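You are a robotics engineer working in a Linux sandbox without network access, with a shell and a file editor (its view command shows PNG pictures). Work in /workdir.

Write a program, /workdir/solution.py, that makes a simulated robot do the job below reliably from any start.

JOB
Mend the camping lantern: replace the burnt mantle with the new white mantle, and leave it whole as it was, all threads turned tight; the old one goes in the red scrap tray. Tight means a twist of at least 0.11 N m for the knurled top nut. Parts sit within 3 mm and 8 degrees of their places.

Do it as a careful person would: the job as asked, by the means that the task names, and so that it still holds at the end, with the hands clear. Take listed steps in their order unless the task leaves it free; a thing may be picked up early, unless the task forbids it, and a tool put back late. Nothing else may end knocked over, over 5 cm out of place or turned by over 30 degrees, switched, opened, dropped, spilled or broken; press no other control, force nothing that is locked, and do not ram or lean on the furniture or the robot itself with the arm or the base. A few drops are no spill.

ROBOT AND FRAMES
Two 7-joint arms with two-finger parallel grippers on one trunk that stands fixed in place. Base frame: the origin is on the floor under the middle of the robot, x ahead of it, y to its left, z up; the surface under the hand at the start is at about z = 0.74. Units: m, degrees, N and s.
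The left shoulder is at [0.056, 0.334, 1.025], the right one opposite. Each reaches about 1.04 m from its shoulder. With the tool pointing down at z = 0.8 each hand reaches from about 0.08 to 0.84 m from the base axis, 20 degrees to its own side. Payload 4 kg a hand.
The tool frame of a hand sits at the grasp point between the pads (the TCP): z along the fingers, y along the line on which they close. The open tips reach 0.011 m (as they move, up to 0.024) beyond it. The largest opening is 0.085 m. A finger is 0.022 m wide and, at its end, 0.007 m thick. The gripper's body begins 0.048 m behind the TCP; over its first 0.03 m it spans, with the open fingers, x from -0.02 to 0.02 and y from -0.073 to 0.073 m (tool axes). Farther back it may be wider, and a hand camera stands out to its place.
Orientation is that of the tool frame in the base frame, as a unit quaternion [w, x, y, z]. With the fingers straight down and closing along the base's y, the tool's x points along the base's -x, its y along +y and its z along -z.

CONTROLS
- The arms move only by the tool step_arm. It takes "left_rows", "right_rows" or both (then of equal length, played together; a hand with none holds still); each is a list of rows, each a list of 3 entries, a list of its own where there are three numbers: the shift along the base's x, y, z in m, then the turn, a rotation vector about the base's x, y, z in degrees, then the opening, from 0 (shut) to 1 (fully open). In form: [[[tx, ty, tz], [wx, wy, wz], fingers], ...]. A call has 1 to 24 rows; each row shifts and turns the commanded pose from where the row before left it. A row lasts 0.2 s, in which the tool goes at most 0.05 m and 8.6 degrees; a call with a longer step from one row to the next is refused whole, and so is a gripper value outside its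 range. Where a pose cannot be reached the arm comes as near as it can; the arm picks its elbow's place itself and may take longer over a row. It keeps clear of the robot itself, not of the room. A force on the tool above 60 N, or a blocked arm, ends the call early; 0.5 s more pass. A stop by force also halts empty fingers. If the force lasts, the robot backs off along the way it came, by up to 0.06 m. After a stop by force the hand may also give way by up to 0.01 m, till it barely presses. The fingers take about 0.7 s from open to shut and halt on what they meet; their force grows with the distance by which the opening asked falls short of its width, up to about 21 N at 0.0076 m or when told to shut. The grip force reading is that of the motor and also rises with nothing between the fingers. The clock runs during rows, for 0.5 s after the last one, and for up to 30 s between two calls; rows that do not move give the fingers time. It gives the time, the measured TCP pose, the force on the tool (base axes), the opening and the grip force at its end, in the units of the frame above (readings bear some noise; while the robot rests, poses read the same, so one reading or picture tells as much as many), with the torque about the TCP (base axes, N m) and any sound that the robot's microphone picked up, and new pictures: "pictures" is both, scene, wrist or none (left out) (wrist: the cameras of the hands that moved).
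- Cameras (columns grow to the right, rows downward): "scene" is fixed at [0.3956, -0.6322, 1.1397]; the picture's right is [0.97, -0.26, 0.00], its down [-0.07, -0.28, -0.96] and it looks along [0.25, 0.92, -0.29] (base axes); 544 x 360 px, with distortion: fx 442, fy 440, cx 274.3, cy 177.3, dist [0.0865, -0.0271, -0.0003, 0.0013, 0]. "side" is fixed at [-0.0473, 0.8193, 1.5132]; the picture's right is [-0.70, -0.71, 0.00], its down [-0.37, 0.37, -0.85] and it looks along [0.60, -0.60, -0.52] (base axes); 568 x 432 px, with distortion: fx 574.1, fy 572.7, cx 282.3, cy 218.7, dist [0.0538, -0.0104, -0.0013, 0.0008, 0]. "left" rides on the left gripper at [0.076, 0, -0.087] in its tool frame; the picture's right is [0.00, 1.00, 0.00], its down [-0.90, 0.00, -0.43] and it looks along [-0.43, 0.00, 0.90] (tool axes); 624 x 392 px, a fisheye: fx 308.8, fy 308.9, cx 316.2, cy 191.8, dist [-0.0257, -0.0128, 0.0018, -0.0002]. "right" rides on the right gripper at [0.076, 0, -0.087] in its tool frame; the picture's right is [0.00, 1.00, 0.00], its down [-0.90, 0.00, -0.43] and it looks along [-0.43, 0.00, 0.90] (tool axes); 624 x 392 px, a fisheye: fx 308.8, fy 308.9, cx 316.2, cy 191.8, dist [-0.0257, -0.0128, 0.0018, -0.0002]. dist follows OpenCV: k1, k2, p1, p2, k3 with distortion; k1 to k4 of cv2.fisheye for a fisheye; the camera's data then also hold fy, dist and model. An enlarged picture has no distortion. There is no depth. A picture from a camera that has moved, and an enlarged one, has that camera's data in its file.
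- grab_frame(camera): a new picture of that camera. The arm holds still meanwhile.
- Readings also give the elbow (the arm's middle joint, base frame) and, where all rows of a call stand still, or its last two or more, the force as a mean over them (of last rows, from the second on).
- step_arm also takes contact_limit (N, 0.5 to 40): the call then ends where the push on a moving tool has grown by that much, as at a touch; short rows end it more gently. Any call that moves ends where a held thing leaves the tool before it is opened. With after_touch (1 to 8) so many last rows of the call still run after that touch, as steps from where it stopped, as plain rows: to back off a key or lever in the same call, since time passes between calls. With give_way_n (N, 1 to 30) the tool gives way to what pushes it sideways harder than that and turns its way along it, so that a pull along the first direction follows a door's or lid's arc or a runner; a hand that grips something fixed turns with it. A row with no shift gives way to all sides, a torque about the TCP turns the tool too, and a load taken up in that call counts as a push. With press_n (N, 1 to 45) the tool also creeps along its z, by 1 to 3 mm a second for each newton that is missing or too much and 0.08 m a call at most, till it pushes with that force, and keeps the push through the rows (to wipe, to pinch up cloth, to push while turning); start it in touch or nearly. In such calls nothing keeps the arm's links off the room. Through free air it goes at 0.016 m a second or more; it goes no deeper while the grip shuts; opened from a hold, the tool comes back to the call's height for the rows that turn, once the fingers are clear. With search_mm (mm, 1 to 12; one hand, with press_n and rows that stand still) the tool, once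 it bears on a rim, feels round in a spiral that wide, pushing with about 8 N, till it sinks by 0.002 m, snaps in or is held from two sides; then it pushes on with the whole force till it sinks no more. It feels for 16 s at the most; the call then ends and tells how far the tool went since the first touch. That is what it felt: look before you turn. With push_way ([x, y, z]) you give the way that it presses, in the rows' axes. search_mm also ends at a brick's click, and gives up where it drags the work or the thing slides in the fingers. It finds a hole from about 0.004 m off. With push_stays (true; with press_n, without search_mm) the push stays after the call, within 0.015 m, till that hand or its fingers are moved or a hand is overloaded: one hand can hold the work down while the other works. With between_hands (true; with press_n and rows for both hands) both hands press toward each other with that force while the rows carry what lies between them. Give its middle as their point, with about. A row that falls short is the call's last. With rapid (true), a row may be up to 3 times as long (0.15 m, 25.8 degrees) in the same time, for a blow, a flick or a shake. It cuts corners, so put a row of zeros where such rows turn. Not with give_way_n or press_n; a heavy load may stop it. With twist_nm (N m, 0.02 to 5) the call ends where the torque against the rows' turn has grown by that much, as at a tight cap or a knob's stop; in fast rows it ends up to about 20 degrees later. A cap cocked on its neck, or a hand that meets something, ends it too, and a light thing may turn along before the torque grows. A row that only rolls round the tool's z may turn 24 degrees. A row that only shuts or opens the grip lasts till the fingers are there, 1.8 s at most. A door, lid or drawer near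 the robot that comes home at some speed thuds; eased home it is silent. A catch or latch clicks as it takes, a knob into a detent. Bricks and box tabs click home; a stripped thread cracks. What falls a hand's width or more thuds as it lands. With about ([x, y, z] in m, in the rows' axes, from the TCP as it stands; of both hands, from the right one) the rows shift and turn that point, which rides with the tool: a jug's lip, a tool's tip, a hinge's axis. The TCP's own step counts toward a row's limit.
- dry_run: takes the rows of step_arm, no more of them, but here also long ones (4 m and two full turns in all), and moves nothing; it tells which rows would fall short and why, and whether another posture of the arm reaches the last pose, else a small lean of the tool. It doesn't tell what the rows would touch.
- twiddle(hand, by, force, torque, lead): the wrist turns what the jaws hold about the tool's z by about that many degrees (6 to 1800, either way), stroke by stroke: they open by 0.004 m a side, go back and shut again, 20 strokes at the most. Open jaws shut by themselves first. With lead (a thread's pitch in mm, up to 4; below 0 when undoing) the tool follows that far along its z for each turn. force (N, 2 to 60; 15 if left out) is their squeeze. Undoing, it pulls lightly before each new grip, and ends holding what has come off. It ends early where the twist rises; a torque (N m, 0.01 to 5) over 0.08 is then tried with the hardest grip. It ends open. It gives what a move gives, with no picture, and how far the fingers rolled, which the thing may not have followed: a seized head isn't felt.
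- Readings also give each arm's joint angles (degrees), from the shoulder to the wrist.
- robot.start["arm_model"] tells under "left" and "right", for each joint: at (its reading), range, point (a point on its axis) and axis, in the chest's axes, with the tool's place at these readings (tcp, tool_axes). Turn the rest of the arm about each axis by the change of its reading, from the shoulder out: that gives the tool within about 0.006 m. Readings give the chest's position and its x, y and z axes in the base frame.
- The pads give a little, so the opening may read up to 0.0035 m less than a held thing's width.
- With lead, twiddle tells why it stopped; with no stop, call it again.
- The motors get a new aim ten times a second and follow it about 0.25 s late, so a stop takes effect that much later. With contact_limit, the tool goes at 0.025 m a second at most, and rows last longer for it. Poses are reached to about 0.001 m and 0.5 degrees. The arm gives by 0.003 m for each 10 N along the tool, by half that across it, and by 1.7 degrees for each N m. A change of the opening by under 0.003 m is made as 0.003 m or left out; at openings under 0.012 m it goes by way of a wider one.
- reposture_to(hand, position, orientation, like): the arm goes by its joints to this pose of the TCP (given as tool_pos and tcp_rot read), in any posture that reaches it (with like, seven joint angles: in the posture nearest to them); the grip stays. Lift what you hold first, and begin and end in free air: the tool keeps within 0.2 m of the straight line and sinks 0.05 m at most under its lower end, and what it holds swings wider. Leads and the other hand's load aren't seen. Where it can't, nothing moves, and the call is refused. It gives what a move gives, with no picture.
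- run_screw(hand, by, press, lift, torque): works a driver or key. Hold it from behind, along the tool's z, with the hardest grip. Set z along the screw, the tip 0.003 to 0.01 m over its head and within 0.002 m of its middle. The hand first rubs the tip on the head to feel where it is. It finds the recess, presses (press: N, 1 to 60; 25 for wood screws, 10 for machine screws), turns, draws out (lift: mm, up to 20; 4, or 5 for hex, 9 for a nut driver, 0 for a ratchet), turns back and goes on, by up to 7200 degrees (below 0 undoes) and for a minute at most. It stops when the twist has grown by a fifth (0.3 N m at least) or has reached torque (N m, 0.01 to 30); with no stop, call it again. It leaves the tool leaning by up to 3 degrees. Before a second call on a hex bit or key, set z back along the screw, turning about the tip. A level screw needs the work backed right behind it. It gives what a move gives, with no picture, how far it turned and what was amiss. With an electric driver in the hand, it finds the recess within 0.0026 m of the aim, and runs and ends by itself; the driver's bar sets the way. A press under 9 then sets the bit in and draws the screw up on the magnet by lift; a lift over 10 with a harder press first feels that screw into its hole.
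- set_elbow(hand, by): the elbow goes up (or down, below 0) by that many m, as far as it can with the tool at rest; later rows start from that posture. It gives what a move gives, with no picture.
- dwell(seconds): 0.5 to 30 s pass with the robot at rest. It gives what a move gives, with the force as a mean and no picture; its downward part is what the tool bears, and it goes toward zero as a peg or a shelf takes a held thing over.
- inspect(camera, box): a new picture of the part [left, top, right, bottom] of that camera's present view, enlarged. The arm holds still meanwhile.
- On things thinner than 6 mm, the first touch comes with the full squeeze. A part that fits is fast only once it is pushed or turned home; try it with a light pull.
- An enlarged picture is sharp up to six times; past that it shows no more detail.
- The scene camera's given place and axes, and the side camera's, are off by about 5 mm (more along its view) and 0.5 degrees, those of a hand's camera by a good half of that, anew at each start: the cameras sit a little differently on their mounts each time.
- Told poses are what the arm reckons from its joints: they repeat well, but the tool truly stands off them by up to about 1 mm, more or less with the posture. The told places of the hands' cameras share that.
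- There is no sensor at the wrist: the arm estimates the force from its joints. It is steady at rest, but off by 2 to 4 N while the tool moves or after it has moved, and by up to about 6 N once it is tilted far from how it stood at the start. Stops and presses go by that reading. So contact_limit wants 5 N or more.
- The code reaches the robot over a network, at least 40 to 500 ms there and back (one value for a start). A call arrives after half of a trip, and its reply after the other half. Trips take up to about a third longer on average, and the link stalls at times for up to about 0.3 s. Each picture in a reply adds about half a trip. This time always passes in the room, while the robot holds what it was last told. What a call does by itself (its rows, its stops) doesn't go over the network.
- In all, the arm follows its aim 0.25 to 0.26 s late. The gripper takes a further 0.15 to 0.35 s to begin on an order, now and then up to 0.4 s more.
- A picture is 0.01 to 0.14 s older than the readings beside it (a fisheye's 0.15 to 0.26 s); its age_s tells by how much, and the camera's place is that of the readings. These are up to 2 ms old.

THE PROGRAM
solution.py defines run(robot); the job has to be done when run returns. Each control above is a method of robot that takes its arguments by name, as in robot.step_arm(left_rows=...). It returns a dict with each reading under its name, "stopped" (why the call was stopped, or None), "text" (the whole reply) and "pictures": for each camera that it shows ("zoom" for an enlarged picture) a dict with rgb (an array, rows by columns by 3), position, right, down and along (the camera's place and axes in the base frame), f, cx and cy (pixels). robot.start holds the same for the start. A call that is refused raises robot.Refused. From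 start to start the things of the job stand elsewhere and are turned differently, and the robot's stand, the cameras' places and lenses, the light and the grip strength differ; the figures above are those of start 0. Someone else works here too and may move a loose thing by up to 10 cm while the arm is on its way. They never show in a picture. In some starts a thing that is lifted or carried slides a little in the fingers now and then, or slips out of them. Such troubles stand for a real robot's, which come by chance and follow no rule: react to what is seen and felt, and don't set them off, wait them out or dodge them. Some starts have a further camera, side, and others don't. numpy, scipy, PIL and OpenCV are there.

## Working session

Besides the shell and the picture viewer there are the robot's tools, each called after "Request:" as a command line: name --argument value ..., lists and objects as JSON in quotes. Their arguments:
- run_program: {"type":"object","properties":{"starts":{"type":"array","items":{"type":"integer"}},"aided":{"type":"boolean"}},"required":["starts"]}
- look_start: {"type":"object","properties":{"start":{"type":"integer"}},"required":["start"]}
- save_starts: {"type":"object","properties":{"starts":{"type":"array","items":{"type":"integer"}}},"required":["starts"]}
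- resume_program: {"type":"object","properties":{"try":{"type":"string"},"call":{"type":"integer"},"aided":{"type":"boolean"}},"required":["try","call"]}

Start 0 reads:
time: 0.0
left_tool_pos: [0.4565, 0.296, 1.0991]
left_tcp_rot: [0.001, 0.0, 1.0, 0.001]
left_ft_force: [0.0, 0.0, 0.0]
left_moment: [0.0, 0.0, 0.0]
left_grip_width: 0.0852
left_grip_force: 0.0
left_joint angles: [-42.0, 26.0, -73.6, 82.1, 25.0, 90.0, 150.2]
left_elbow: [0.186, 0.4569, 1.406]
right_tool_pos: [0.4407, -0.1301, 1.0935]
right_tcp_rot: [0.0, 0.0, 1.0, 0.0]
right_ft_force: [0.1, 0.0, 0.1]
right_moment: [0.0, 0.0, 0.01]
right_grip_width: 0.0852
right_grip_force: 0.0
right_joint angles: [6.3, 18.8, -30.9, 77.8, 9.6, 86.0, 143.6]
right_elbow: [0.192, -0.3219, 1.4239]
chest position: [0.0001, 0.0002, 1.0248]
chest axes: [[1.0, 0.0, 0.0], [0.0, 1.0, 0.0], [0.0, 0.0, 1.0]]
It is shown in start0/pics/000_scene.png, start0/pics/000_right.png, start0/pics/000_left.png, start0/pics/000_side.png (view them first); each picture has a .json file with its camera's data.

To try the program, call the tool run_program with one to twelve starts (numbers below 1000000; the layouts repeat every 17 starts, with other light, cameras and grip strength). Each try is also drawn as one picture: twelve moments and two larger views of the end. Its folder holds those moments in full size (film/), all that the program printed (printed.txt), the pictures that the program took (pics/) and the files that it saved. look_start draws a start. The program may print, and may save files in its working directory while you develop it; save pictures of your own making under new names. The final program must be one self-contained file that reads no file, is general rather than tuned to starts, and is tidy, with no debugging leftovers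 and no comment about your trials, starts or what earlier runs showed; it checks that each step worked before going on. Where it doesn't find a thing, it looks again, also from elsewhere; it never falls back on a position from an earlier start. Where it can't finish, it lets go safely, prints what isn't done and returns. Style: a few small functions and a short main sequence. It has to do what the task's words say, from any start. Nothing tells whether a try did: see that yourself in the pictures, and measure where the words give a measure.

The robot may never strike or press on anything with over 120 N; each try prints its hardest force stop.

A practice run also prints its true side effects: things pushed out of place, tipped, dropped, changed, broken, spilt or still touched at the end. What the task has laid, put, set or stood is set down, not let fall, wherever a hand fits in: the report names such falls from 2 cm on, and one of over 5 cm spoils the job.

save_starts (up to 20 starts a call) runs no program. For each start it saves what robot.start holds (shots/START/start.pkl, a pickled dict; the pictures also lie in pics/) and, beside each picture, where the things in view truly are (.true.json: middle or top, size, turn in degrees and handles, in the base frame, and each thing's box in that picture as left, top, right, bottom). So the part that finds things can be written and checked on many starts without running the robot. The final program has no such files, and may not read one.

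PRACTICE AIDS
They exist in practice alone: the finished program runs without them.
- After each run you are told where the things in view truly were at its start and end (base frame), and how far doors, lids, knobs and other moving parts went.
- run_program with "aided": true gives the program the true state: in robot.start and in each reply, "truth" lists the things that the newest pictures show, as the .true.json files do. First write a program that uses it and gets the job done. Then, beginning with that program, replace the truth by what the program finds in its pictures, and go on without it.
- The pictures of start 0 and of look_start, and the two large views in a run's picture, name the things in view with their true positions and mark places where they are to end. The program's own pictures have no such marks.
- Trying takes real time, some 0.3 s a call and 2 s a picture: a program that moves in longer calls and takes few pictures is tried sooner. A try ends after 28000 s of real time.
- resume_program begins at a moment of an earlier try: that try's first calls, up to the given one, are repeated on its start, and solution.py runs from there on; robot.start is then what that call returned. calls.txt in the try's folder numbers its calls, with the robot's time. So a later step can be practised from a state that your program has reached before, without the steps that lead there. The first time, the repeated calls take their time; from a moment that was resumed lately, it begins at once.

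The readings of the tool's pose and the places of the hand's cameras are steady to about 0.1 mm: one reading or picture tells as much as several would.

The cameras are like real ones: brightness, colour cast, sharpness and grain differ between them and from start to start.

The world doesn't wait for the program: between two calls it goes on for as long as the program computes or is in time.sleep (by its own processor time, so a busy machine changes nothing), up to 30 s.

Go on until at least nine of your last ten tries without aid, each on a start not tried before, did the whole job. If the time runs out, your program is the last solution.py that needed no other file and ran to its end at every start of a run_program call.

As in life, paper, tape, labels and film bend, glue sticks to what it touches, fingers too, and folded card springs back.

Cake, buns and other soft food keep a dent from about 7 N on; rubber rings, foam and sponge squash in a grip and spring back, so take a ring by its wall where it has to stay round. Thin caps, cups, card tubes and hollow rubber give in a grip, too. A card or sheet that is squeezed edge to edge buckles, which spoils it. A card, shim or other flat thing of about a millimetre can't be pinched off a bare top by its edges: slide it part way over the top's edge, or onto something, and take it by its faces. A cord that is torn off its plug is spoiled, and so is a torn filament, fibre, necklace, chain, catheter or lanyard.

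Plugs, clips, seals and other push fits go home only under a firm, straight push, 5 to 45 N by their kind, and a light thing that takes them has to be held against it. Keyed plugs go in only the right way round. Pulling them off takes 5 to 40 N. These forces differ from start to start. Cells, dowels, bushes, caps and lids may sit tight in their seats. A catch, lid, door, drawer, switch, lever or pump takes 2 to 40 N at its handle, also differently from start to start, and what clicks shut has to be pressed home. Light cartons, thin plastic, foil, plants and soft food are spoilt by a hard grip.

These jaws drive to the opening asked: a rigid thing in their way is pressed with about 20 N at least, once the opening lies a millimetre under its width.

```bash
cd /workdir; ls -laR . | head -50; nproc; free -g; python3 -c "import numpy, scipy, cv2, PIL; print(numpy.__version__, scipy.__version__, cv2.__version__)"
```

```text
.:
total 16
drwxr-xr-x  4 agent agent 4096 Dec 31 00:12 .
drwxr-xr-x 22 root  root  4096 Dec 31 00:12 ..
drwxr-xr-x  2 agent agent 4096 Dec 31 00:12 pics
drwxr-xr-x  3 agent agent 4096 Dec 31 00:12 start0

./pics:
total 8
drwxr-xr-x 2 agent agent 4096 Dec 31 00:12 .
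drwxr-xr-x 4 agent agent 4096 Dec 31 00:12 ..

./start0:
total 12
drwxr-xr-x 3 agent agent 4096 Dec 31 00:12 .
drwxr-xr-x 4 agent agent 4096 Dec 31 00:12 ..
drwxr-xr-x 2 agent agent 4096 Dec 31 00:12 pics

./start0/pics:
total 1248
drwxr-xr-x 2 agent agent   4096 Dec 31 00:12 .
drwxr-xr-x 3 agent agent   4096 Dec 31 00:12 ..
-rw-r--r-- 1 agent agent    275 Jan  1  1970 000_left.json
-rw-r--r-- 1 agent agent 311250 Jan  1  1970 000_left.png
-rw-r--r-- 1 agent agent    275 Jan  1  1970 000_right.json
-rw-r--r-- 1 agent agent 297739 Jan  1  1970 000_right.png
-rw-r--r-- 1 agent agent    277 Jan  1  1970 000_scene.json
-rw-r--r-- 1 agent agent 299619 Jan  1  1970 000_scene.png
-rw-r--r-- 1 agent agent    276 Jan  1  1970 000_side.json
-rw-r--r-- 1 agent agent 337012 Jan  1  1970 000_side.png
2
               total        used        free      shared  buff/cache   available
Mem:               3           0           3           0           0           3
Swap:              0           0           0
2.3.5 1.16.1 4.12.0
```

View /workdir/start0/pics/000_scene.png

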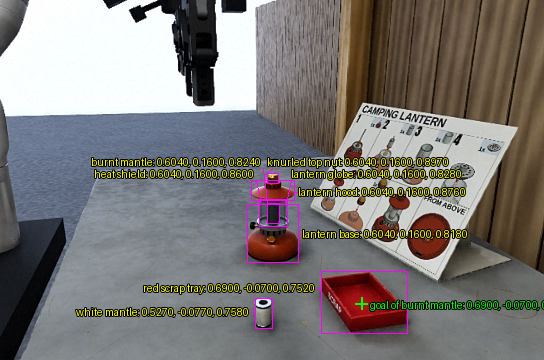

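View /workdir/start0/pics/000_right.png

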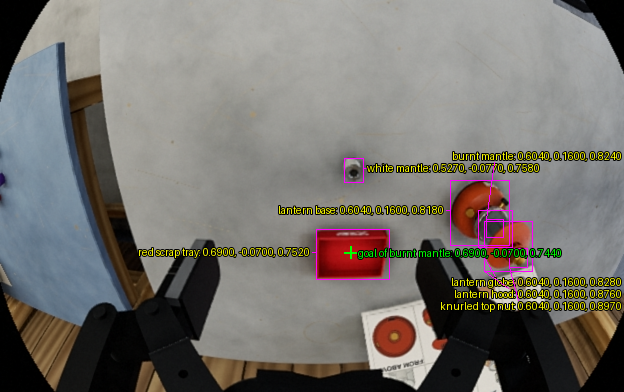

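View /workdir/start0/pics/000_left.png

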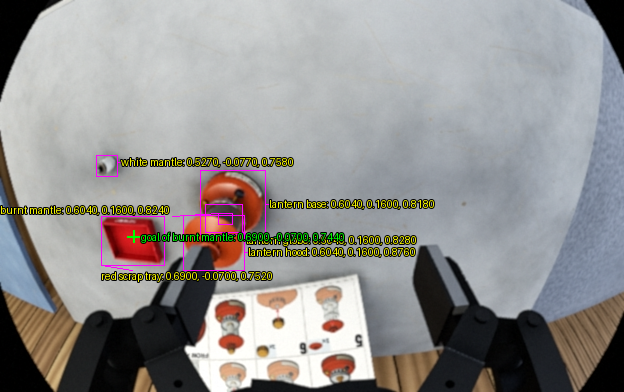

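View /workdir/start0/pics/000_side.png

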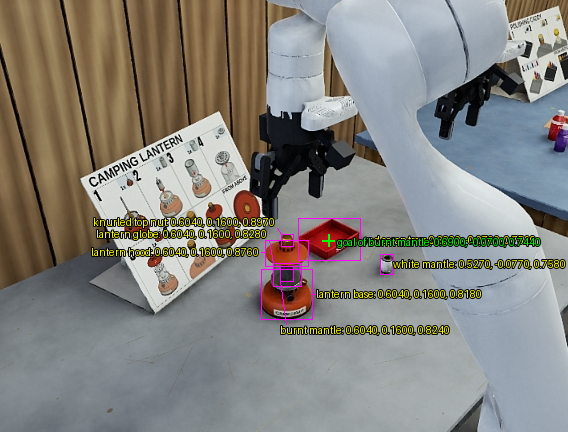

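Request:
save_starts --starts '[0,1,2,3,4,5,6,7,8,9,10,11,12,13,14,15,16]'

```text
shots/0: start.pkl, pics/000_scene.true.json, pics/000_right.true.json, pics/000_left.true.json, pics/000_side.true.json
shots/1: start.pkl, pics/000_scene.true.json, pics/000_right.true.json, pics/000_left.true.json, pics/000_side.true.json
shots/2: start.pkl, pics/000_scene.true.json, pics/000_right.true.json, pics/000_left.true.json, pics/000_side.true.json
shots/3: start.pkl, pics/000_scene.true.json, pics/000_right.true.json, pics/000_left.true.json, pics/000_side.true.json
shots/4: start.pkl, pics/000_scene.true.json, pics/000_right.true.json, pics/000_left.true.json, pics/000_side.true.json
shots/5: start.pkl, pics/000_scene.true.json, pics/000_right.true.json, pics/000_left.true.json, pics/000_side.true.json
shots/6: start.pkl, pics/000_scene.true.json, pics/000_right.true.json, pics/000_left.true.json, pics/000_side.true.json
shots/7: start.pkl, pics/000_scene.true.json, pics/000_right.true.json, pics/000_left.true.json, pics/000_side.true.json
shots/8: start.pkl, pics/000_scene.true.json, pics/000_right.true.json, pics/000_left.true.json, pics/000_side.true.json
shots/9: start.pkl, pics/000_scene.true.json, pics/000_right.true.json, pics/000_left.true.json, pics/000_side.true.json
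shots/10: start.pkl, pics/000_scene.true.json, pics/000_right.true.json, pics/000_left.true.json, pics/000_side.true.json
shots/11: start.pkl, pics/000_scene.true.json, pics/000_right.true.json, pics/000_left.true.json, pics/000_side.true.json
shots/12: start.pkl, pics/000_scene.true.json, pics/000_right.true.json, pics/000_left.true.json, pics/000_side.true.json
shots/13: start.pkl, pics/000_scene.true.json, pics/000_right.true.json, pics/000_left.true.json, pics/000_side.true.json
shots/14: start.pkl, pics/000_scene.true.json, pics/000_right.true.json, pics/000_left.true.json, pics/000_side.true.json
shots/15: start.pkl, pics/000_scene.true.json, pics/000_right.true.json, pics/000_left.true.json, pics/000_side.true.json
shots/16: start.pkl, pics/000_scene.true.json, pics/000_right.true.json, pics/000_left.true.json, pics/000_side.true.json
```

```bash
cd /workdir; cat start0/pics/*.json; ls -R shots | head -40
```

```text
{"position": [0.3805, 0.2955, 1.1855], "right": [-0.0005, 1.0, -0.0006], "down": [0.9022, 0.0007, 0.4315], "along": [0.4315, -0.0004, -0.9022], "f": 308.8, "cx": 316.2, "cy": 191.8, "fy": 308.9, "dist": [-0.0257, -0.0128, 0.0018, -0.0002], "model": "fisheye", "age_s": 0.233}{"position": [0.3644, -0.1301, 1.1805], "right": [-0.0004, 1.0, -0.0024], "down": [0.9028, 0.0014, 0.4302], "along": [0.4302, -0.002, -0.9028], "f": 308.8, "cx": 316.2, "cy": 191.8, "fy": 308.9, "dist": [-0.0257, -0.0128, 0.0018, -0.0002], "model": "fisheye", "age_s": 0.158}{"position": [0.3956, -0.6322, 1.1397], "right": [0.9657, -0.2598, 0.0], "down": [-0.0747, -0.2776, -0.9578], "along": [0.2489, 0.9249, -0.2875], "f": 442.0, "cx": 274.3, "cy": 177.3, "fy": 440.0, "dist": [0.0865, -0.0271, -0.0003, 0.0013, 0], "model": "radial", "age_s": 0.05}{"position": [-0.0473, 0.8193, 1.5132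], "right": [-0.704, -0.7102, 0.0], "down": [-0.372, 0.3687, -0.8518], "along": [0.605, -0.5997, -0.5238], "f": 574.1, "cx": 282.3, "cy": 218.7, "fy": 572.7, "dist": [0.0538, -0.0104, -0.0013, 0.0008, 0], "model": "radial", "age_s": 0.067}shots:
0
1
10
11
12
13
14
15
16
2
3
4
5
6
7
8
9

shots/0:
pics
start.pkl

shots/0/pics:
000_left.json
000_left.png
000_left.true.json
000_right.json
000_right.png
000_right.true.json
000_scene.json
000_scene.png
000_scene.true.json
000_side.json
000_side.png
000_side.true.json

shots/1:
pics
start.pkl
```

```bash
cd /workdir; cat shots/0/pics/000_scene.true.json; echo; cat shots/0/pics/000_left.true.json; echo; python3 -c "
import pickle,numpy as np
s=pickle.load(open('shots/0/start.pkl','rb'))
for k,v in s.items():
    if k=='pictures':
        for c,p in v.items(): print(c,{a:(b.shape if hasattr(b,'shape') and a=='rgb' else b) for a,b in p.items()})
    else: print(k,v)
"
```

```text
{"time_s": 0.0, "things": [{"name": "lantern base", "centre": [0.604, 0.16, 0.818], "size": [0.104, 0.104, 0.156], "yaw": -125.0, "tilt": 0, "foot_top_z": [0.74, 0.895], "box": [247, 204, 298, 262]}, {"name": "white mantle", "centre": [0.527, -0.077, 0.758], "size": [0.025, 0.025, 0.036], "yaw": 105.0, "tilt": 0, "foot_top_z": [0.74, 0.776], "box": [255, 298, 272, 328]}, {"name": "lantern globe", "centre": [0.604, 0.16, 0.828], "size": [0.056, 0.056, 0.056], "yaw": -125.0, "tilt": 0, "foot_top_z": [0.8, 0.856], "box": [259, 199, 287, 226]}, {"name": "heat shield", "centre": [0.604, 0.16, 0.86], "size": [0.057, 0.057, 0.021], "yaw": -125.0, "tilt": 0, "foot_top_z": [0.85, 0.871], "box": [260, 199, 285, 204]}, {"name": "lantern hood", "centre": [0.604, 0.16, 0.876], "size": [0.084, 0.084, 0.025], "yaw": -125.0, "tilt": 0, "foot_top_z": [0.864, 0.889], "box":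 [251, 180, 294, 200]}, {"name": "knurled top nut", "centre": [0.604, 0.16, 0.897], "size": [0.022, 0.022, 0.016], "yaw": -125.0, "tilt": 0, "foot_top_z": [0.889, 0.905], "box": [267, 173, 278, 183]}, {"name": "burnt mantle", "centre": [0.604, 0.16, 0.824], "size": [0.025, 0.025, 0.036], "yaw": -125.0, "tilt": 0, "foot_top_z": [0.806, 0.842], "box": [267, 203, 279, 223]}, {"name": "red scrap tray", "top": [0.69, -0.07, 0.744], "size": [0.11, 0.08], "yaw": -90.0}, {"name": "red scrap tray", "centre": [0.69, -0.07, 0.752], "size": [0.12, 0.09, 0.024], "yaw": -90.0, "tilt": 0, "foot_top_z": [0.74, 0.764], "box": [321, 271, 407, 333]}]}
{"time_s": 0.0, "things": [{"name": "lantern base", "centre": [0.604, 0.16, 0.818], "size": [0.104, 0.104, 0.156], "yaw": -125.0, "tilt": 0, "foot_top_z": [0.74, 0.895], "box": [200, 170, 265, 234]}, {"name": "white mantle", "centre": [0.527, -0.077, 0.758], "size": [0.025, 0.025, 0.036], "yaw": 105.0, "tilt": 0, "foot_top_z": [0.74, 0.776], "box": [96, 155, 117, 176]}, {"name": "lantern globe", "centre": [0.604, 0.16, 0.828], "size": [0.056, 0.056, 0.056], "yaw": -125.0, "tilt": 0, "foot_top_z": [0.8, 0.856], "box": [205, 204, 242, 232]}, {"name": "heat shield", "centre": [0.604, 0.16, 0.86], "size": [0.057, 0.057, 0.021], "yaw": -125.0, "tilt": 0, "foot_top_z": [0.85, 0.871]}, {"name": "lantern hood", "centre": [0.604, 0.16, 0.876], "size": [0.084, 0.084, 0.025], "yaw": -125.0, "tilt": 0, "foot_top_z": [0.864, 0.889], "box": [183, 215, 244, 270]}, {"name": "knurled top nut", "centre": [0.604, 0.16, 0.897], "size": [0.022, 0.022, 0.016], "yaw": -125.0, "tilt": 0, "foot_top_z": [0.889, 0.905]}, {"name": "burnt mantle", "centre": [0.604, 0.16, 0.824], "size": [0.025, 0.025, 0.036], "yaw": -125.0, "tilt": 0, "foot_top_z": [0.806, 0.842], "box":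 [218, 213, 232, 224]}, {"name": "red scrap tray", "top": [0.69, -0.07, 0.744], "size": [0.11, 0.08], "yaw": -90.0}, {"name": "red scrap tray", "centre": [0.69, -0.07, 0.752], "size": [0.12, 0.09, 0.024], "yaw": -90.0, "tilt": 0, "foot_top_z": [0.74, 0.764], "box": [101, 216, 164, 265]}]}
stopped None
text time: 0.0
left_tool_pos: [0.4565, 0.296, 1.0991]
left_tcp_rot: [0.001, 0.0, 1.0, 0.001]
left_ft_force: [0.0, 0.0, 0.0]
left_moment: [0.0, 0.0, 0.0]
left_grip_width: 0.0852
left_grip_force: 0.0
left_joint angles: [-42.0, 26.0, -73.6, 82.1, 25.0, 90.0, 150.2]
left_elbow: [0.186, 0.4569, 1.406]
right_tool_pos: [0.4407, -0.1301, 1.0935]
right_tcp_rot: [0.0, 0.0, 1.0, 0.0]
right_ft_force: [0.1, 0.0, 0.1]
right_moment: [0.0, 0.0, 0.01]
right_grip_width: 0.0852
right_grip_force: 0.0
right_joint angles: [6.3, 18.8, -30.9, 77.8, 9.6, 86.0, 143.6]
right_elbow: [0.192, -0.3219, 1.4239]
chest position: [0.0001, 0.0002, 1.0248]
chest axes: [[1.0, 0.0, 0.0], [0.0, 1.0, 0.0], [0.0, 0.0, 1.0]]
time 0.0
left_tool_pos [0.4565, 0.296, 1.0991]
left_tcp_rot [0.001, 0.0, 1.0, 0.001]
left_ft_force [0.0, 0.0, 0.0]
left_moment [0.0, 0.0, 0.0]
left_grip_width 0.0852
left_grip_force 0.0
left_joint angles [-42.0, 26.0, -73.6, 82.1, 25.0, 90.0, 150.2]
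left_elbow [0.186, 0.4569, 1.406]
right_tool_pos [0.4407, -0.1301, 1.0935]
right_tcp_rot [0.0, 0.0, 1.0, 0.0]
right_ft_force [0.1, 0.0, 0.1]
right_moment [0.0, 0.0, 0.01]
right_grip_width 0.0852
right_grip_force 0.0
right_joint angles [6.3, 18.8, -30.9, 77.8, 9.6, 86.0, 143.6]
right_elbow [0.192, -0.3219, 1.4239]
chest position [0.0001, 0.0002, 1.0248]
chest axes [[1.0, 0.0, 0.0], [0.0, 1.0, 0.0], [0.0, 0.0, 1.0]]
scene {'position': array([ 0.3956, -0.6322,  1.1397]), 'right': array([ 0.9657, -0.2598,  0.    ]), 'down': array([-0.0747, -0.2776, -0.9578]), 'along': array([ 0.2489,  0.9249, -0.2875]), 'f': 442.0, 'cx': 274.3, 'cy': 177.3, 'fy': 440.0, 'dist': array([ 0.0865, -0.0271, -0.0003,  0.0013,  0.    ]), 'model': 'radial', 'age_s': 0.05, 'rgb': (360, 544, 3)}
right {'position': array([ 0.3644, -0.1301,  1.1805]), 'right': array([-4.0e-04,  1.0e+00, -2.4e-03]), 'down': array([0.9028, 0.0014, 0.4302]), 'along': array([ 0.4302, -0.002 , -0.9028]), 'f': 308.8, 'cx': 316.2, 'cy': 191.8, 'fy': 308.9, 'dist': array([-0.0257, -0.0128,  0.0018, -0.0002]), 'model': 'fisheye', 'age_s': 0.158, 'rgb': (392, 624, 3)}
left {'position': array([0.3805, 0.2955, 1.1855]), 'right': array([-5.e-04,  1.e+00, -6.e-04]), 'down': array([9.022e-01, 7.000e-04, 4.315e-01]), 'along': array([ 4.315e-01, -4.000e-04, -9.022e-01]), 'f': 308.8, 'cx': 316.2, 'cy': 191.8, 'fy': 308.9, 'dist': array([-0.0257, -0.0128,  0.0018, -0.0002]), 'model': 'fisheye', 'age_s': 0.233, 'rgb': (392, 624, 3)}
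side {'position': array([-0.0473,  0.8193,  1.5132]), 'right': array([-0.704 , -0.7102,  0.    ]), 'down': array([-0.372 ,  0.3687, -0.8518]), 'along': array([ 0.605 , -0.5997, -0.5238]), 'f': 574.1, 'cx': 282.3, 'cy': 218.7, 'fy': 572.7, 'dist': array([ 0.0538, -0.0104, -0.0013,  0.0008,  0.    ]), 'model': 'radial', 'age_s': 0.067, 'rgb': (432, 568, 3)}
arm_model {'left': {'at': [-42.04, 26.02, -73.61, 82.09, 24.97, 90.03, 150.16], 'range': [[-175.0, 175.0], [-126.0, 126.0], [-175.0, 175.0], [2.0, 145.0], [-175.0, 175.0], [-117.0, 117.0], [-175.0, 175.0]], 'point': [[0.06, 0.33, -0.1284], [0.0564, 0.334, 0.0], [0.1207, 0.4005, 0.189], [0.1864, 0.4573, 0.3808], [0.3643, 0.3487, 0.3837], [0.4562, 0.2959, 0.3838], [0.4562, 0.2959, 0.2163]], 'axis': [[0.0, 0.0, -1.0], [-0.6696, 0.7427, 0.0], [0.3259, 0.2938, 0.8986], [0.4513, 0.7869, -0.4209], [0.8677, -0.4971, 0.001], [0.4971, 0.8677, 0.0014], [0.001, 0.001, -1.0]], 'slides': [False, False, False, False, False, False, False], 'tcp': [0.4564, 0.2961, 0.0743], 'tool_axes': [[-1.0, -0.0005, -0.001], [-0.0005, 1.0, 0.001], [0.001, 0.001, -1.0]]}, 'right': {'at': [6.3, 18.8, -30.85, 77.8, 9.55, 86.0, 143.55], 'range': [[-175.0, 175.0], [-126.0, 126.0], [-175.0, 175.0], [2.0, 145.0], [-175.0, 175.0], [-117.0, 117.0], [-175.0, 175.0]], 'point': [[0.06, -0.33, -0.1284], [0.0606, -0.3353, 0.0], [0.1287, -0.3342, 0.1992], [0.1924, -0.3217, 0.3994], [0.3559, -0.193, 0.3857], [0.4408, -0.1301, 0.3783], [0.4406, -0.13, 0.2108]], 'axis': [[0.0, 0.0, 1.0], [-0.1097, 0.994, 0.0], [-0.3204, -0.0354, -0.9466], [-0.5768, 0.8, 0.1653], [-0.8022, -0.5929, 0.0704], [-0.5944, 0.8042, -0.0003], [0.0004, 0.0006, 1.0]], 'slides': [False, False, False, False, False, False, False], 'tcp': [0.4406, -0.1301, 0.0688], 'tool_axes': [[-1.0, -0.0003, 0.0004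], [-0.0003, 1.0, -0.0006], [-0.0004, -0.0006, -1.0]]}}
```

```bash
cd /workdir; cat > tt.py <<'E'
import json,glob,pickle,numpy as np
for s in range(17):
    th={}
    for f in glob.glob(f'shots/{s}/pics/*.true.json'):
        for t in json.load(open(f))['things']:
            if 'centre' in t: th[t['name']]=t
    st=pickle.load(open(f'shots/{s}/start.pkl','rb'))
    print(s, st['left_tool_pos'], st['right_tool_pos'], st['chest position'], list(st['pictures']), st['pictures']['scene']['position'])
    for n,t in sorted(th.items()): print('    ',n,t['centre'],t['size'],t['yaw'],t['foot_top_z'])
E
python3 tt.py
```

```text
0 [0.4565, 0.296, 1.0991] [0.4407, -0.1301, 1.0935] [0.0001, 0.0002, 1.0248] ['scene', 'right', 'left', 'side'] [ 0.3956 -0.6322  1.1397]
     burnt mantle [0.604, 0.16, 0.824] [0.025, 0.025, 0.036] -125.0 [0.806, 0.842]
     heat shield [0.604, 0.16, 0.86] [0.057, 0.057, 0.021] -125.0 [0.85, 0.871]
     knurled top nut [0.604, 0.16, 0.897] [0.022, 0.022, 0.016] -125.0 [0.889, 0.905]
     lantern base [0.604, 0.16, 0.818] [0.104, 0.104, 0.156] -125.0 [0.74, 0.895]
     lantern globe [0.604, 0.16, 0.828] [0.056, 0.056, 0.056] -125.0 [0.8, 0.856]
     lantern hood [0.604, 0.16, 0.876] [0.084, 0.084, 0.025] -125.0 [0.864, 0.889]
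     red scrap tray [0.69, -0.07, 0.752] [0.12, 0.09, 0.024] -90.0 [0.74, 0.764]
     white mantle [0.527, -0.077, 0.758] [0.025, 0.025, 0.036] 105.0 [0.74, 0.776]
1 [0.4602, 0.2888, 1.0882] [0.517, -0.1677, 1.0415] [-0.0001, 0.0002, 1.0248] ['scene', 'right', 'left', 'side'] [0.2884 0.8674 1.1236]
     burnt mantle [0.673, 0.126, 0.824] [0.025, 0.025, 0.036] -72.0 [0.806, 0.842]
     heat shield [0.673, 0.126, 0.86] [0.057, 0.057, 0.021] -72.0 [0.85, 0.871]
     knurled top nut [0.673, 0.126, 0.897] [0.022, 0.022, 0.016] -72.0 [0.889, 0.905]
     lantern base [0.673, 0.126, 0.818] [0.104, 0.104, 0.156] -72.0 [0.74, 0.895]
     lantern globe [0.673, 0.126, 0.828] [0.056, 0.056, 0.056] -72.0 [0.8, 0.856]
     lantern hood [0.673, 0.126, 0.876] [0.084, 0.084, 0.025] -72.0 [0.864, 0.889]
     red scrap tray [0.664, -0.098, 0.752] [0.12, 0.09, 0.024] -80.0 [0.74, 0.764]
     white mantle [0.46, 0.133, 0.758] [0.025, 0.025, 0.036] 68.0 [0.74, 0.776]
2 [0.392, 0.2397, 1.1163] [0.4451, -0.1178, 1.102] [0.0001, 0.0, 1.0247] ['scene', 'right', 'left', 'side'] [0.3187 0.7794 1.1555]
     burnt mantle [0.615, 0.065, 0.824] [0.025, 0.025, 0.036] -103.0 [0.806, 0.842]
     heat shield [0.615, 0.065, 0.86] [0.057, 0.057, 0.021] -103.0 [0.85, 0.871]
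     knurled top nut [0.615, 0.065, 0.897] [0.022, 0.022, 0.016] -103.0 [0.889, 0.905]
     lantern base [0.615, 0.065, 0.818] [0.104, 0.104, 0.156] -103.0 [0.74, 0.895]
     lantern globe [0.615, 0.065, 0.828] [0.056, 0.056, 0.056] -103.0 [0.8, 0.856]
     lantern hood [0.615, 0.065, 0.876] [0.084, 0.084, 0.025] -103.0 [0.864, 0.889]
     white mantle [0.729, 0.08, 0.758] [0.025, 0.025, 0.036] 66.0 [0.74, 0.776]
3 [0.4478, 0.3085, 1.0924] [0.3613, -0.1062, 1.144] [0.0002, 0.0002, 1.0247] ['scene', 'right', 'left', 'side'] [ 0.0431 -0.8821  1.3646]
     burnt mantle [0.599, 0.161, 0.824] [0.025, 0.025, 0.036] -161.0 [0.806, 0.842]
     heat shield [0.599, 0.161, 0.86] [0.057, 0.057, 0.021] -161.0 [0.85, 0.871]
     knurled top nut [0.599, 0.161, 0.897] [0.022, 0.022, 0.016] -161.0 [0.889, 0.905]
     lantern base [0.599, 0.161, 0.818] [0.104, 0.104, 0.156] -161.0 [0.74, 0.895]
     lantern globe [0.599, 0.161, 0.828] [0.056, 0.056, 0.056] -161.0 [0.8, 0.856]
     lantern hood [0.599, 0.161, 0.876] [0.084, 0.084, 0.025] -161.0 [0.864, 0.889]
     white mantle [0.71, 0.03, 0.758] [0.025, 0.025, 0.036] -35.0 [0.74, 0.776]
4 [0.4189, 0.1875, 1.1152] [0.427, -0.1694, 1.1319] [-0.0, -0.0, 1.0247] ['scene', 'right', 'left', 'side'] [0.3141 1.0977 1.304 ]
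     burnt mantle [0.567, 0.043, 0.824] [0.025, 0.025, 0.036] -24.0 [0.806, 0.842]
     heat shield [0.567, 0.043, 0.86] [0.057, 0.057, 0.021] -24.0 [0.85, 0.871]
     knurled top nut [0.567, 0.043, 0.897] [0.022, 0.022, 0.016] -24.0 [0.889, 0.905]
     lantern base [0.567, 0.043, 0.818] [0.104, 0.104, 0.156] -24.0 [0.74, 0.895]
     lantern globe [0.567, 0.043, 0.828] [0.056, 0.056, 0.056] -24.0 [0.8, 0.856]
     lantern hood [0.567, 0.043, 0.876] [0.084, 0.084, 0.025] -24.0 [0.864, 0.889]
     white mantle [0.705, -0.044, 0.758] [0.025, 0.025, 0.036] -26.0 [0.74, 0.776]
5 [0.4354, 0.3248, 1.0746] [0.4536, -0.0743, 1.0368] [0.0, -0.0, 1.0248] ['scene', 'right', 'left', 'side'] [ 0.1796 -0.5435  1.0959]
     burnt mantle [0.567, 0.235, 0.824] [0.025, 0.025, 0.036] -174.0 [0.806, 0.842]
     heat shield [0.567, 0.235, 0.86] [0.057, 0.057, 0.021] -174.0 [0.85, 0.871]
     knurled top nut [0.567, 0.235, 0.897] [0.022, 0.022, 0.016] -174.0 [0.889, 0.905]
     lantern base [0.567, 0.235, 0.818] [0.104, 0.104, 0.156] -174.0 [0.74, 0.895]
     lantern globe [0.567, 0.235, 0.828] [0.056, 0.056, 0.056] -174.0 [0.8, 0.856]
     lantern hood [0.567, 0.235, 0.876] [0.084, 0.084, 0.025] -174.0 [0.864, 0.889]
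     red scrap tray [0.65, -0.02, 0.752] [0.12, 0.09, 0.024] -8.0 [0.74, 0.764]
     white mantle [0.694, 0.196, 0.758] [0.025, 0.025, 0.036] -49.0 [0.74, 0.776]
6 [0.3877, 0.2477, 1.1387] [0.3736, -0.0386, 1.1092] [-0.0001, 0.0, 1.0249] ['scene', 'right', 'left', 'side'] [ 0.2981 -0.5976  1.1571]
     burnt mantle [0.565, 0.18, 0.824] [0.025, 0.025, 0.036] -163.0 [0.806, 0.842]
     heat shield [0.565, 0.18, 0.86] [0.057, 0.057, 0.021] -163.0 [0.85, 0.871]
     knurled top nut [0.565, 0.18, 0.897] [0.022, 0.022, 0.016] -163.0 [0.889, 0.905]
     lantern base [0.565, 0.18, 0.818] [0.104, 0.104, 0.156] -163.0 [0.74, 0.895]
     lantern globe [0.565, 0.18, 0.828] [0.056, 0.056, 0.056] -163.0 [0.8, 0.856]
     lantern hood [0.565, 0.18, 0.876] [0.084, 0.084, 0.025] -163.0 [0.864, 0.889]
     white mantle [0.602, 0.077, 0.758] [0.025, 0.025, 0.036] 37.0 [0.74, 0.776]
7 [0.5152, 0.3778, 1.0392] [0.4452, -0.1141, 1.0536] [0.0001, -0.0, 1.0247] ['scene', 'right', 'left', 'side'] [0.3506 0.8671 1.1226]
     burnt mantle [0.703, 0.148, 0.824] [0.025, 0.025, 0.036] -49.0 [0.806, 0.842]
     heat shield [0.703, 0.148, 0.86] [0.057, 0.057, 0.021] -49.0 [0.85, 0.871]
     knurled top nut [0.703, 0.148, 0.897] [0.022, 0.022, 0.016] -49.0 [0.889, 0.905]
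     lantern base [0.703, 0.148, 0.818] [0.104, 0.104, 0.156] -49.0 [0.74, 0.895]
     lantern globe [0.703, 0.148, 0.828] [0.056, 0.056, 0.056] -49.0 [0.8, 0.856]
     lantern hood [0.703, 0.148, 0.876] [0.084, 0.084, 0.025] -49.0 [0.864, 0.889]
     red scrap tray [0.69, -0.12, 0.752] [0.12, 0.09, 0.024] -90.0 [0.74, 0.764]
     white mantle [0.452, 0.009, 0.758] [0.025, 0.025, 0.036] -120.0 [0.74, 0.776]
8 [0.4545, 0.0687, 1.0689] [0.3945, -0.2385, 1.1116] [0.0, 0.0001, 1.0248] ['scene', 'right', 'left', 'side'] [0.4793 0.8292 1.1448]
     burnt mantle [0.605, -0.112, 0.824] [0.025, 0.025, 0.036] -82.0 [0.806, 0.842]
     heat shield [0.605, -0.112, 0.86] [0.057, 0.057, 0.021] -82.0 [0.85, 0.871]
     knurled top nut [0.605, -0.112, 0.897] [0.022, 0.022, 0.016] -82.0 [0.889, 0.905]
     lantern base [0.605, -0.112, 0.818] [0.104, 0.104, 0.156] -82.0 [0.74, 0.895]
     lantern globe [0.605, -0.112, 0.828] [0.056, 0.056, 0.056] -82.0 [0.8, 0.856]
     lantern hood [0.605, -0.112, 0.876] [0.084, 0.084, 0.025] -82.0 [0.864, 0.889]
     white mantle [0.565, -0.218, 0.758] [0.025, 0.025, 0.036] -66.0 [0.74, 0.776]
9 [0.457, 0.2936, 1.037] [0.4468, -0.1091, 1.0716] [0.0001, 0.0001, 1.0248] ['scene', 'right', 'left', 'side'] [ 0.1776 -0.6248  1.1503]
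     burnt mantle [0.528, 0.104, 0.824] [0.025, 0.025, 0.036] -77.0 [0.806, 0.842]
     heat shield [0.528, 0.104, 0.86] [0.057, 0.057, 0.021] -77.0 [0.85, 0.871]
     knurled top nut [0.528, 0.104, 0.897] [0.022, 0.022, 0.016] -77.0 [0.889, 0.905]
     lantern base [0.528, 0.104, 0.818] [0.104, 0.104, 0.156] -77.0 [0.74, 0.895]
     lantern globe [0.528, 0.104, 0.828] [0.056, 0.056, 0.056] -77.0 [0.8, 0.856]
     lantern hood [0.528, 0.104, 0.876] [0.084, 0.084, 0.025] -77.0 [0.864, 0.889]
     red scrap tray [0.675, -0.079, 0.752] [0.12, 0.09, 0.024] -144.0 [0.74, 0.764]
     white mantle [0.719, 0.187, 0.758] [0.025, 0.025, 0.036] -91.0 [0.74, 0.776]
10 [0.3833, 0.2537, 1.1393] [0.3738, -0.0379, 1.1061] [-0.0001, 0.0001, 1.0248] ['scene', 'right', 'left', 'side'] [-0.0075 -0.7924  1.3621]
     burnt mantle [0.675, 0.174, 0.824] [0.025, 0.025, 0.036] -106.0 [0.806, 0.842]
     heat shield [0.675, 0.174, 0.86] [0.057, 0.057, 0.021] -106.0 [0.85, 0.871]
     knurled top nut [0.675, 0.174, 0.897] [0.022, 0.022, 0.016] -106.0 [0.889, 0.905]
     lantern base [0.675, 0.174, 0.818] [0.104, 0.104, 0.156] -106.0 [0.74, 0.895]
     lantern globe [0.675, 0.174, 0.828] [0.056, 0.056, 0.056] -106.0 [0.8, 0.856]
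     lantern hood [0.675, 0.174, 0.876] [0.084, 0.084, 0.025] -106.0 [0.864, 0.889]
     white mantle [0.504, -0.062, 0.758] [0.025, 0.025, 0.036] -25.0 [0.74, 0.776]
11 [0.4891, 0.2372, 1.058] [0.4466, -0.1097, 1.0982] [-0.0001, 0.0001, 1.0248] ['scene', 'right', 'left', 'side'] [0.2185 0.6975 1.0801]
     burnt mantle [0.649, 0.128, 0.824] [0.025, 0.025, 0.036] -55.0 [0.806, 0.842]
     heat shield [0.649, 0.128, 0.86] [0.057, 0.057, 0.021] -55.0 [0.85, 0.871]
     knurled top nut [0.649, 0.128, 0.897] [0.022, 0.022, 0.016] -55.0 [0.889, 0.905]
     lantern base [0.649, 0.128, 0.818] [0.104, 0.104, 0.156] -55.0 [0.74, 0.895]
     lantern globe [0.649, 0.128, 0.828] [0.056, 0.056, 0.056] -55.0 [0.8, 0.856]
     lantern hood [0.649, 0.128, 0.876] [0.084, 0.084, 0.025] -55.0 [0.864, 0.889]
     red scrap tray [0.69, -0.12, 0.752] [0.12, 0.09, 0.024] -90.0 [0.74, 0.764]
     white mantle [0.448, -0.008, 0.758] [0.025, 0.025, 0.036] -131.0 [0.74, 0.776]
12 [0.458, 0.293, 1.0617] [0.3605, -0.1076, 1.1449] [0.0001, -0.0, 1.0249] ['scene', 'right', 'left', 'side'] [ 0.2689 -0.6359  1.1638]
     burnt mantle [0.661, 0.112, 0.824] [0.025, 0.025, 0.036] -61.0 [0.806, 0.842]
     heat shield [0.661, 0.112, 0.86] [0.057, 0.057, 0.021] -61.0 [0.85, 0.871]
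     knurled top nut [0.661, 0.112, 0.897] [0.022, 0.022, 0.016] -61.0 [0.889, 0.905]
     lantern base [0.661, 0.112, 0.818] [0.104, 0.104, 0.156] -61.0 [0.74, 0.895]
     lantern globe [0.661, 0.112, 0.828] [0.056, 0.056, 0.056] -61.0 [0.8, 0.856]
     lantern hood [0.661, 0.112, 0.876] [0.084, 0.084, 0.025] -61.0 [0.864, 0.889]
     white mantle [0.642, -0.013, 0.758] [0.025, 0.025, 0.036] 109.0 [0.74, 0.776]
13 [0.4635, 0.2817, 1.0741] [0.4521, -0.0844, 1.076] [-0.0, -0.0001, 1.0248] ['scene', 'right', 'left', 'side'] [0.2523 0.8039 1.1548]
     burnt mantle [0.736, 0.213, 0.824] [0.025, 0.025, 0.036] -88.0 [0.806, 0.842]
     heat shield [0.736, 0.213, 0.86] [0.057, 0.057, 0.021] -88.0 [0.85, 0.871]
     knurled top nut [0.736, 0.213, 0.897] [0.022, 0.022, 0.016] -88.0 [0.889, 0.905]
     lantern base [0.736, 0.213, 0.818] [0.104, 0.104, 0.156] -88.0 [0.74, 0.895]
     lantern globe [0.736, 0.213, 0.828] [0.056, 0.056, 0.056] -88.0 [0.8, 0.856]
     lantern hood [0.736, 0.213, 0.876] [0.084, 0.084, 0.025] -88.0 [0.864, 0.889]
     red scrap tray [0.69, -0.07, 0.752] [0.12, 0.09, 0.024] -90.0 [0.74, 0.764]
     white mantle [0.656, 0.317, 0.758] [0.025, 0.025, 0.036] -113.0 [0.74, 0.776]
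14 [0.4739, 0.266, 1.0507] [0.434, -0.1525, 1.0491] [0.0, -0.0001, 1.0247] ['scene', 'right', 'left', 'side'] [0.262  1.6603 1.2303]
     burnt mantle [0.589, 0.063, 0.824] [0.025, 0.025, 0.036] -26.0 [0.806, 0.842]
     heat shield [0.589, 0.063, 0.86] [0.057, 0.057, 0.021] -26.0 [0.85, 0.871]
     knurled top nut [0.589, 0.063, 0.897] [0.022, 0.022, 0.016] -26.0 [0.889, 0.905]
     lantern base [0.589, 0.063, 0.818] [0.104, 0.104, 0.156] -26.0 [0.74, 0.895]
     lantern globe [0.589, 0.063, 0.828] [0.056, 0.056, 0.056] -26.0 [0.8, 0.856]
     lantern hood [0.589, 0.063, 0.876] [0.084, 0.084, 0.025] -26.0 [0.864, 0.889]
     lantern leaflet [0.864, 0.236, 0.873] [0.42, 0.193, 0.265] -105.0 [0.74, 1.005]
     red scrap tray [0.69, -0.12, 0.752] [0.12, 0.09, 0.024] -90.0 [0.74, 0.764]
     white mantle [0.465, -0.074, 0.758] [0.025, 0.025, 0.036] -100.0 [0.74, 0.776]
15 [0.4055, 0.2161, 1.1329] [0.4378, -0.14, 1.1051] [0.0001, 0.0001, 1.0248] ['scene', 'right', 'left', 'side'] [ 0.0287 -0.9448  1.3399]
     burnt mantle [0.582, 0.06, 0.824] [0.025, 0.025, 0.036] -21.0 [0.806, 0.842]
     heat shield [0.582, 0.06, 0.86] [0.057, 0.057, 0.021] -21.0 [0.85, 0.871]
     knurled top nut [0.582, 0.06, 0.897] [0.022, 0.022, 0.016] -21.0 [0.889, 0.905]
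     lantern base [0.582, 0.06, 0.818] [0.104, 0.104, 0.156] -21.0 [0.74, 0.895]
     lantern globe [0.582, 0.06, 0.828] [0.056, 0.056, 0.056] -21.0 [0.8, 0.856]
     lantern hood [0.582, 0.06, 0.876] [0.084, 0.084, 0.025] -21.0 [0.864, 0.889]
     red scrap tray [0.639, -0.151, 0.752] [0.12, 0.09, 0.024] 117.0 [0.74, 0.764]
     white mantle [0.751, 0.039, 0.758] [0.025, 0.025, 0.036] -27.0 [0.74, 0.776]
16 [0.4399, 0.3194, 1.0667] [0.3753, -0.0237, 1.1409] [0.0001, -0.0, 1.0248] ['scene', 'right', 'left', 'side'] [0.0134 1.1694 1.2708]
     burnt mantle [0.62, 0.26, 0.824] [0.025, 0.025, 0.036] -104.0 [0.806, 0.842]
     heat shield [0.62, 0.26, 0.86] [0.057, 0.057, 0.021] -104.0 [0.85, 0.871]
     knurled top nut [0.62, 0.26, 0.897] [0.022, 0.022, 0.016] -104.0 [0.889, 0.905]
     lantern base [0.62, 0.26, 0.818] [0.104, 0.104, 0.156] -104.0 [0.74, 0.895]
     lantern globe [0.62, 0.26, 0.828] [0.056, 0.056, 0.056] -104.0 [0.8, 0.856]
     lantern hood [0.62, 0.26, 0.876] [0.084, 0.084, 0.025] -104.0 [0.864, 0.889]
     white mantle [0.606, 0.113, 0.758] [0.025, 0.025, 0.036] -28.0 [0.74, 0.776]
```

```bash
cd /workdir; mkdir -p v; python3 -c "
from PIL import Image
for cam in ['scene','left','right','side']:
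    ims=[Image.open(f'shots/{s}/pics/000_{cam}.png') for s in range(17)]
    print([i.size for i in ims])
    W,H=500,330
    m=Image.new('RGB',(W*4,H*5))
    for i,im in enumerate(ims): m.paste(im.resize((W,H)),((i%4)*W,(i//4)*H))
    m.save(f'v/m_{cam}.png')
"
```

```text
[(544, 360), (544, 360), (544, 360), (544, 360), (544, 360), (544, 360), (544, 360), (544, 360), (544, 360), (544, 360), (544, 360), (544, 360), (544, 360), (544, 360), (544, 360), (544, 360), (544, 360)]
[(624, 392), (624, 392), (624, 392), (624, 392), (624, 392), (624, 392), (624, 392), (624, 392), (624, 392), (624, 392), (624, 392), (624, 392), (624, 392), (624, 392), (624, 392), (624, 392), (624, 392)]
[(624, 392), (624, 392), (624, 392), (624, 392), (624, 392), (624, 392), (624, 392), (624, 392), (624, 392), (624, 392), (624, 392), (624, 392), (624, 392), (624, 392), (624, 392), (624, 392), (624, 392)]
[(568, 432), (568, 432), (568, 432), (568, 432), (568, 432), (568, 432), (568, 432), (568, 432), (568, 432), (568, 432), (568, 432), (568, 432), (568, 432), (568, 432), (568, 432), (568, 432), (568, 432)]
```

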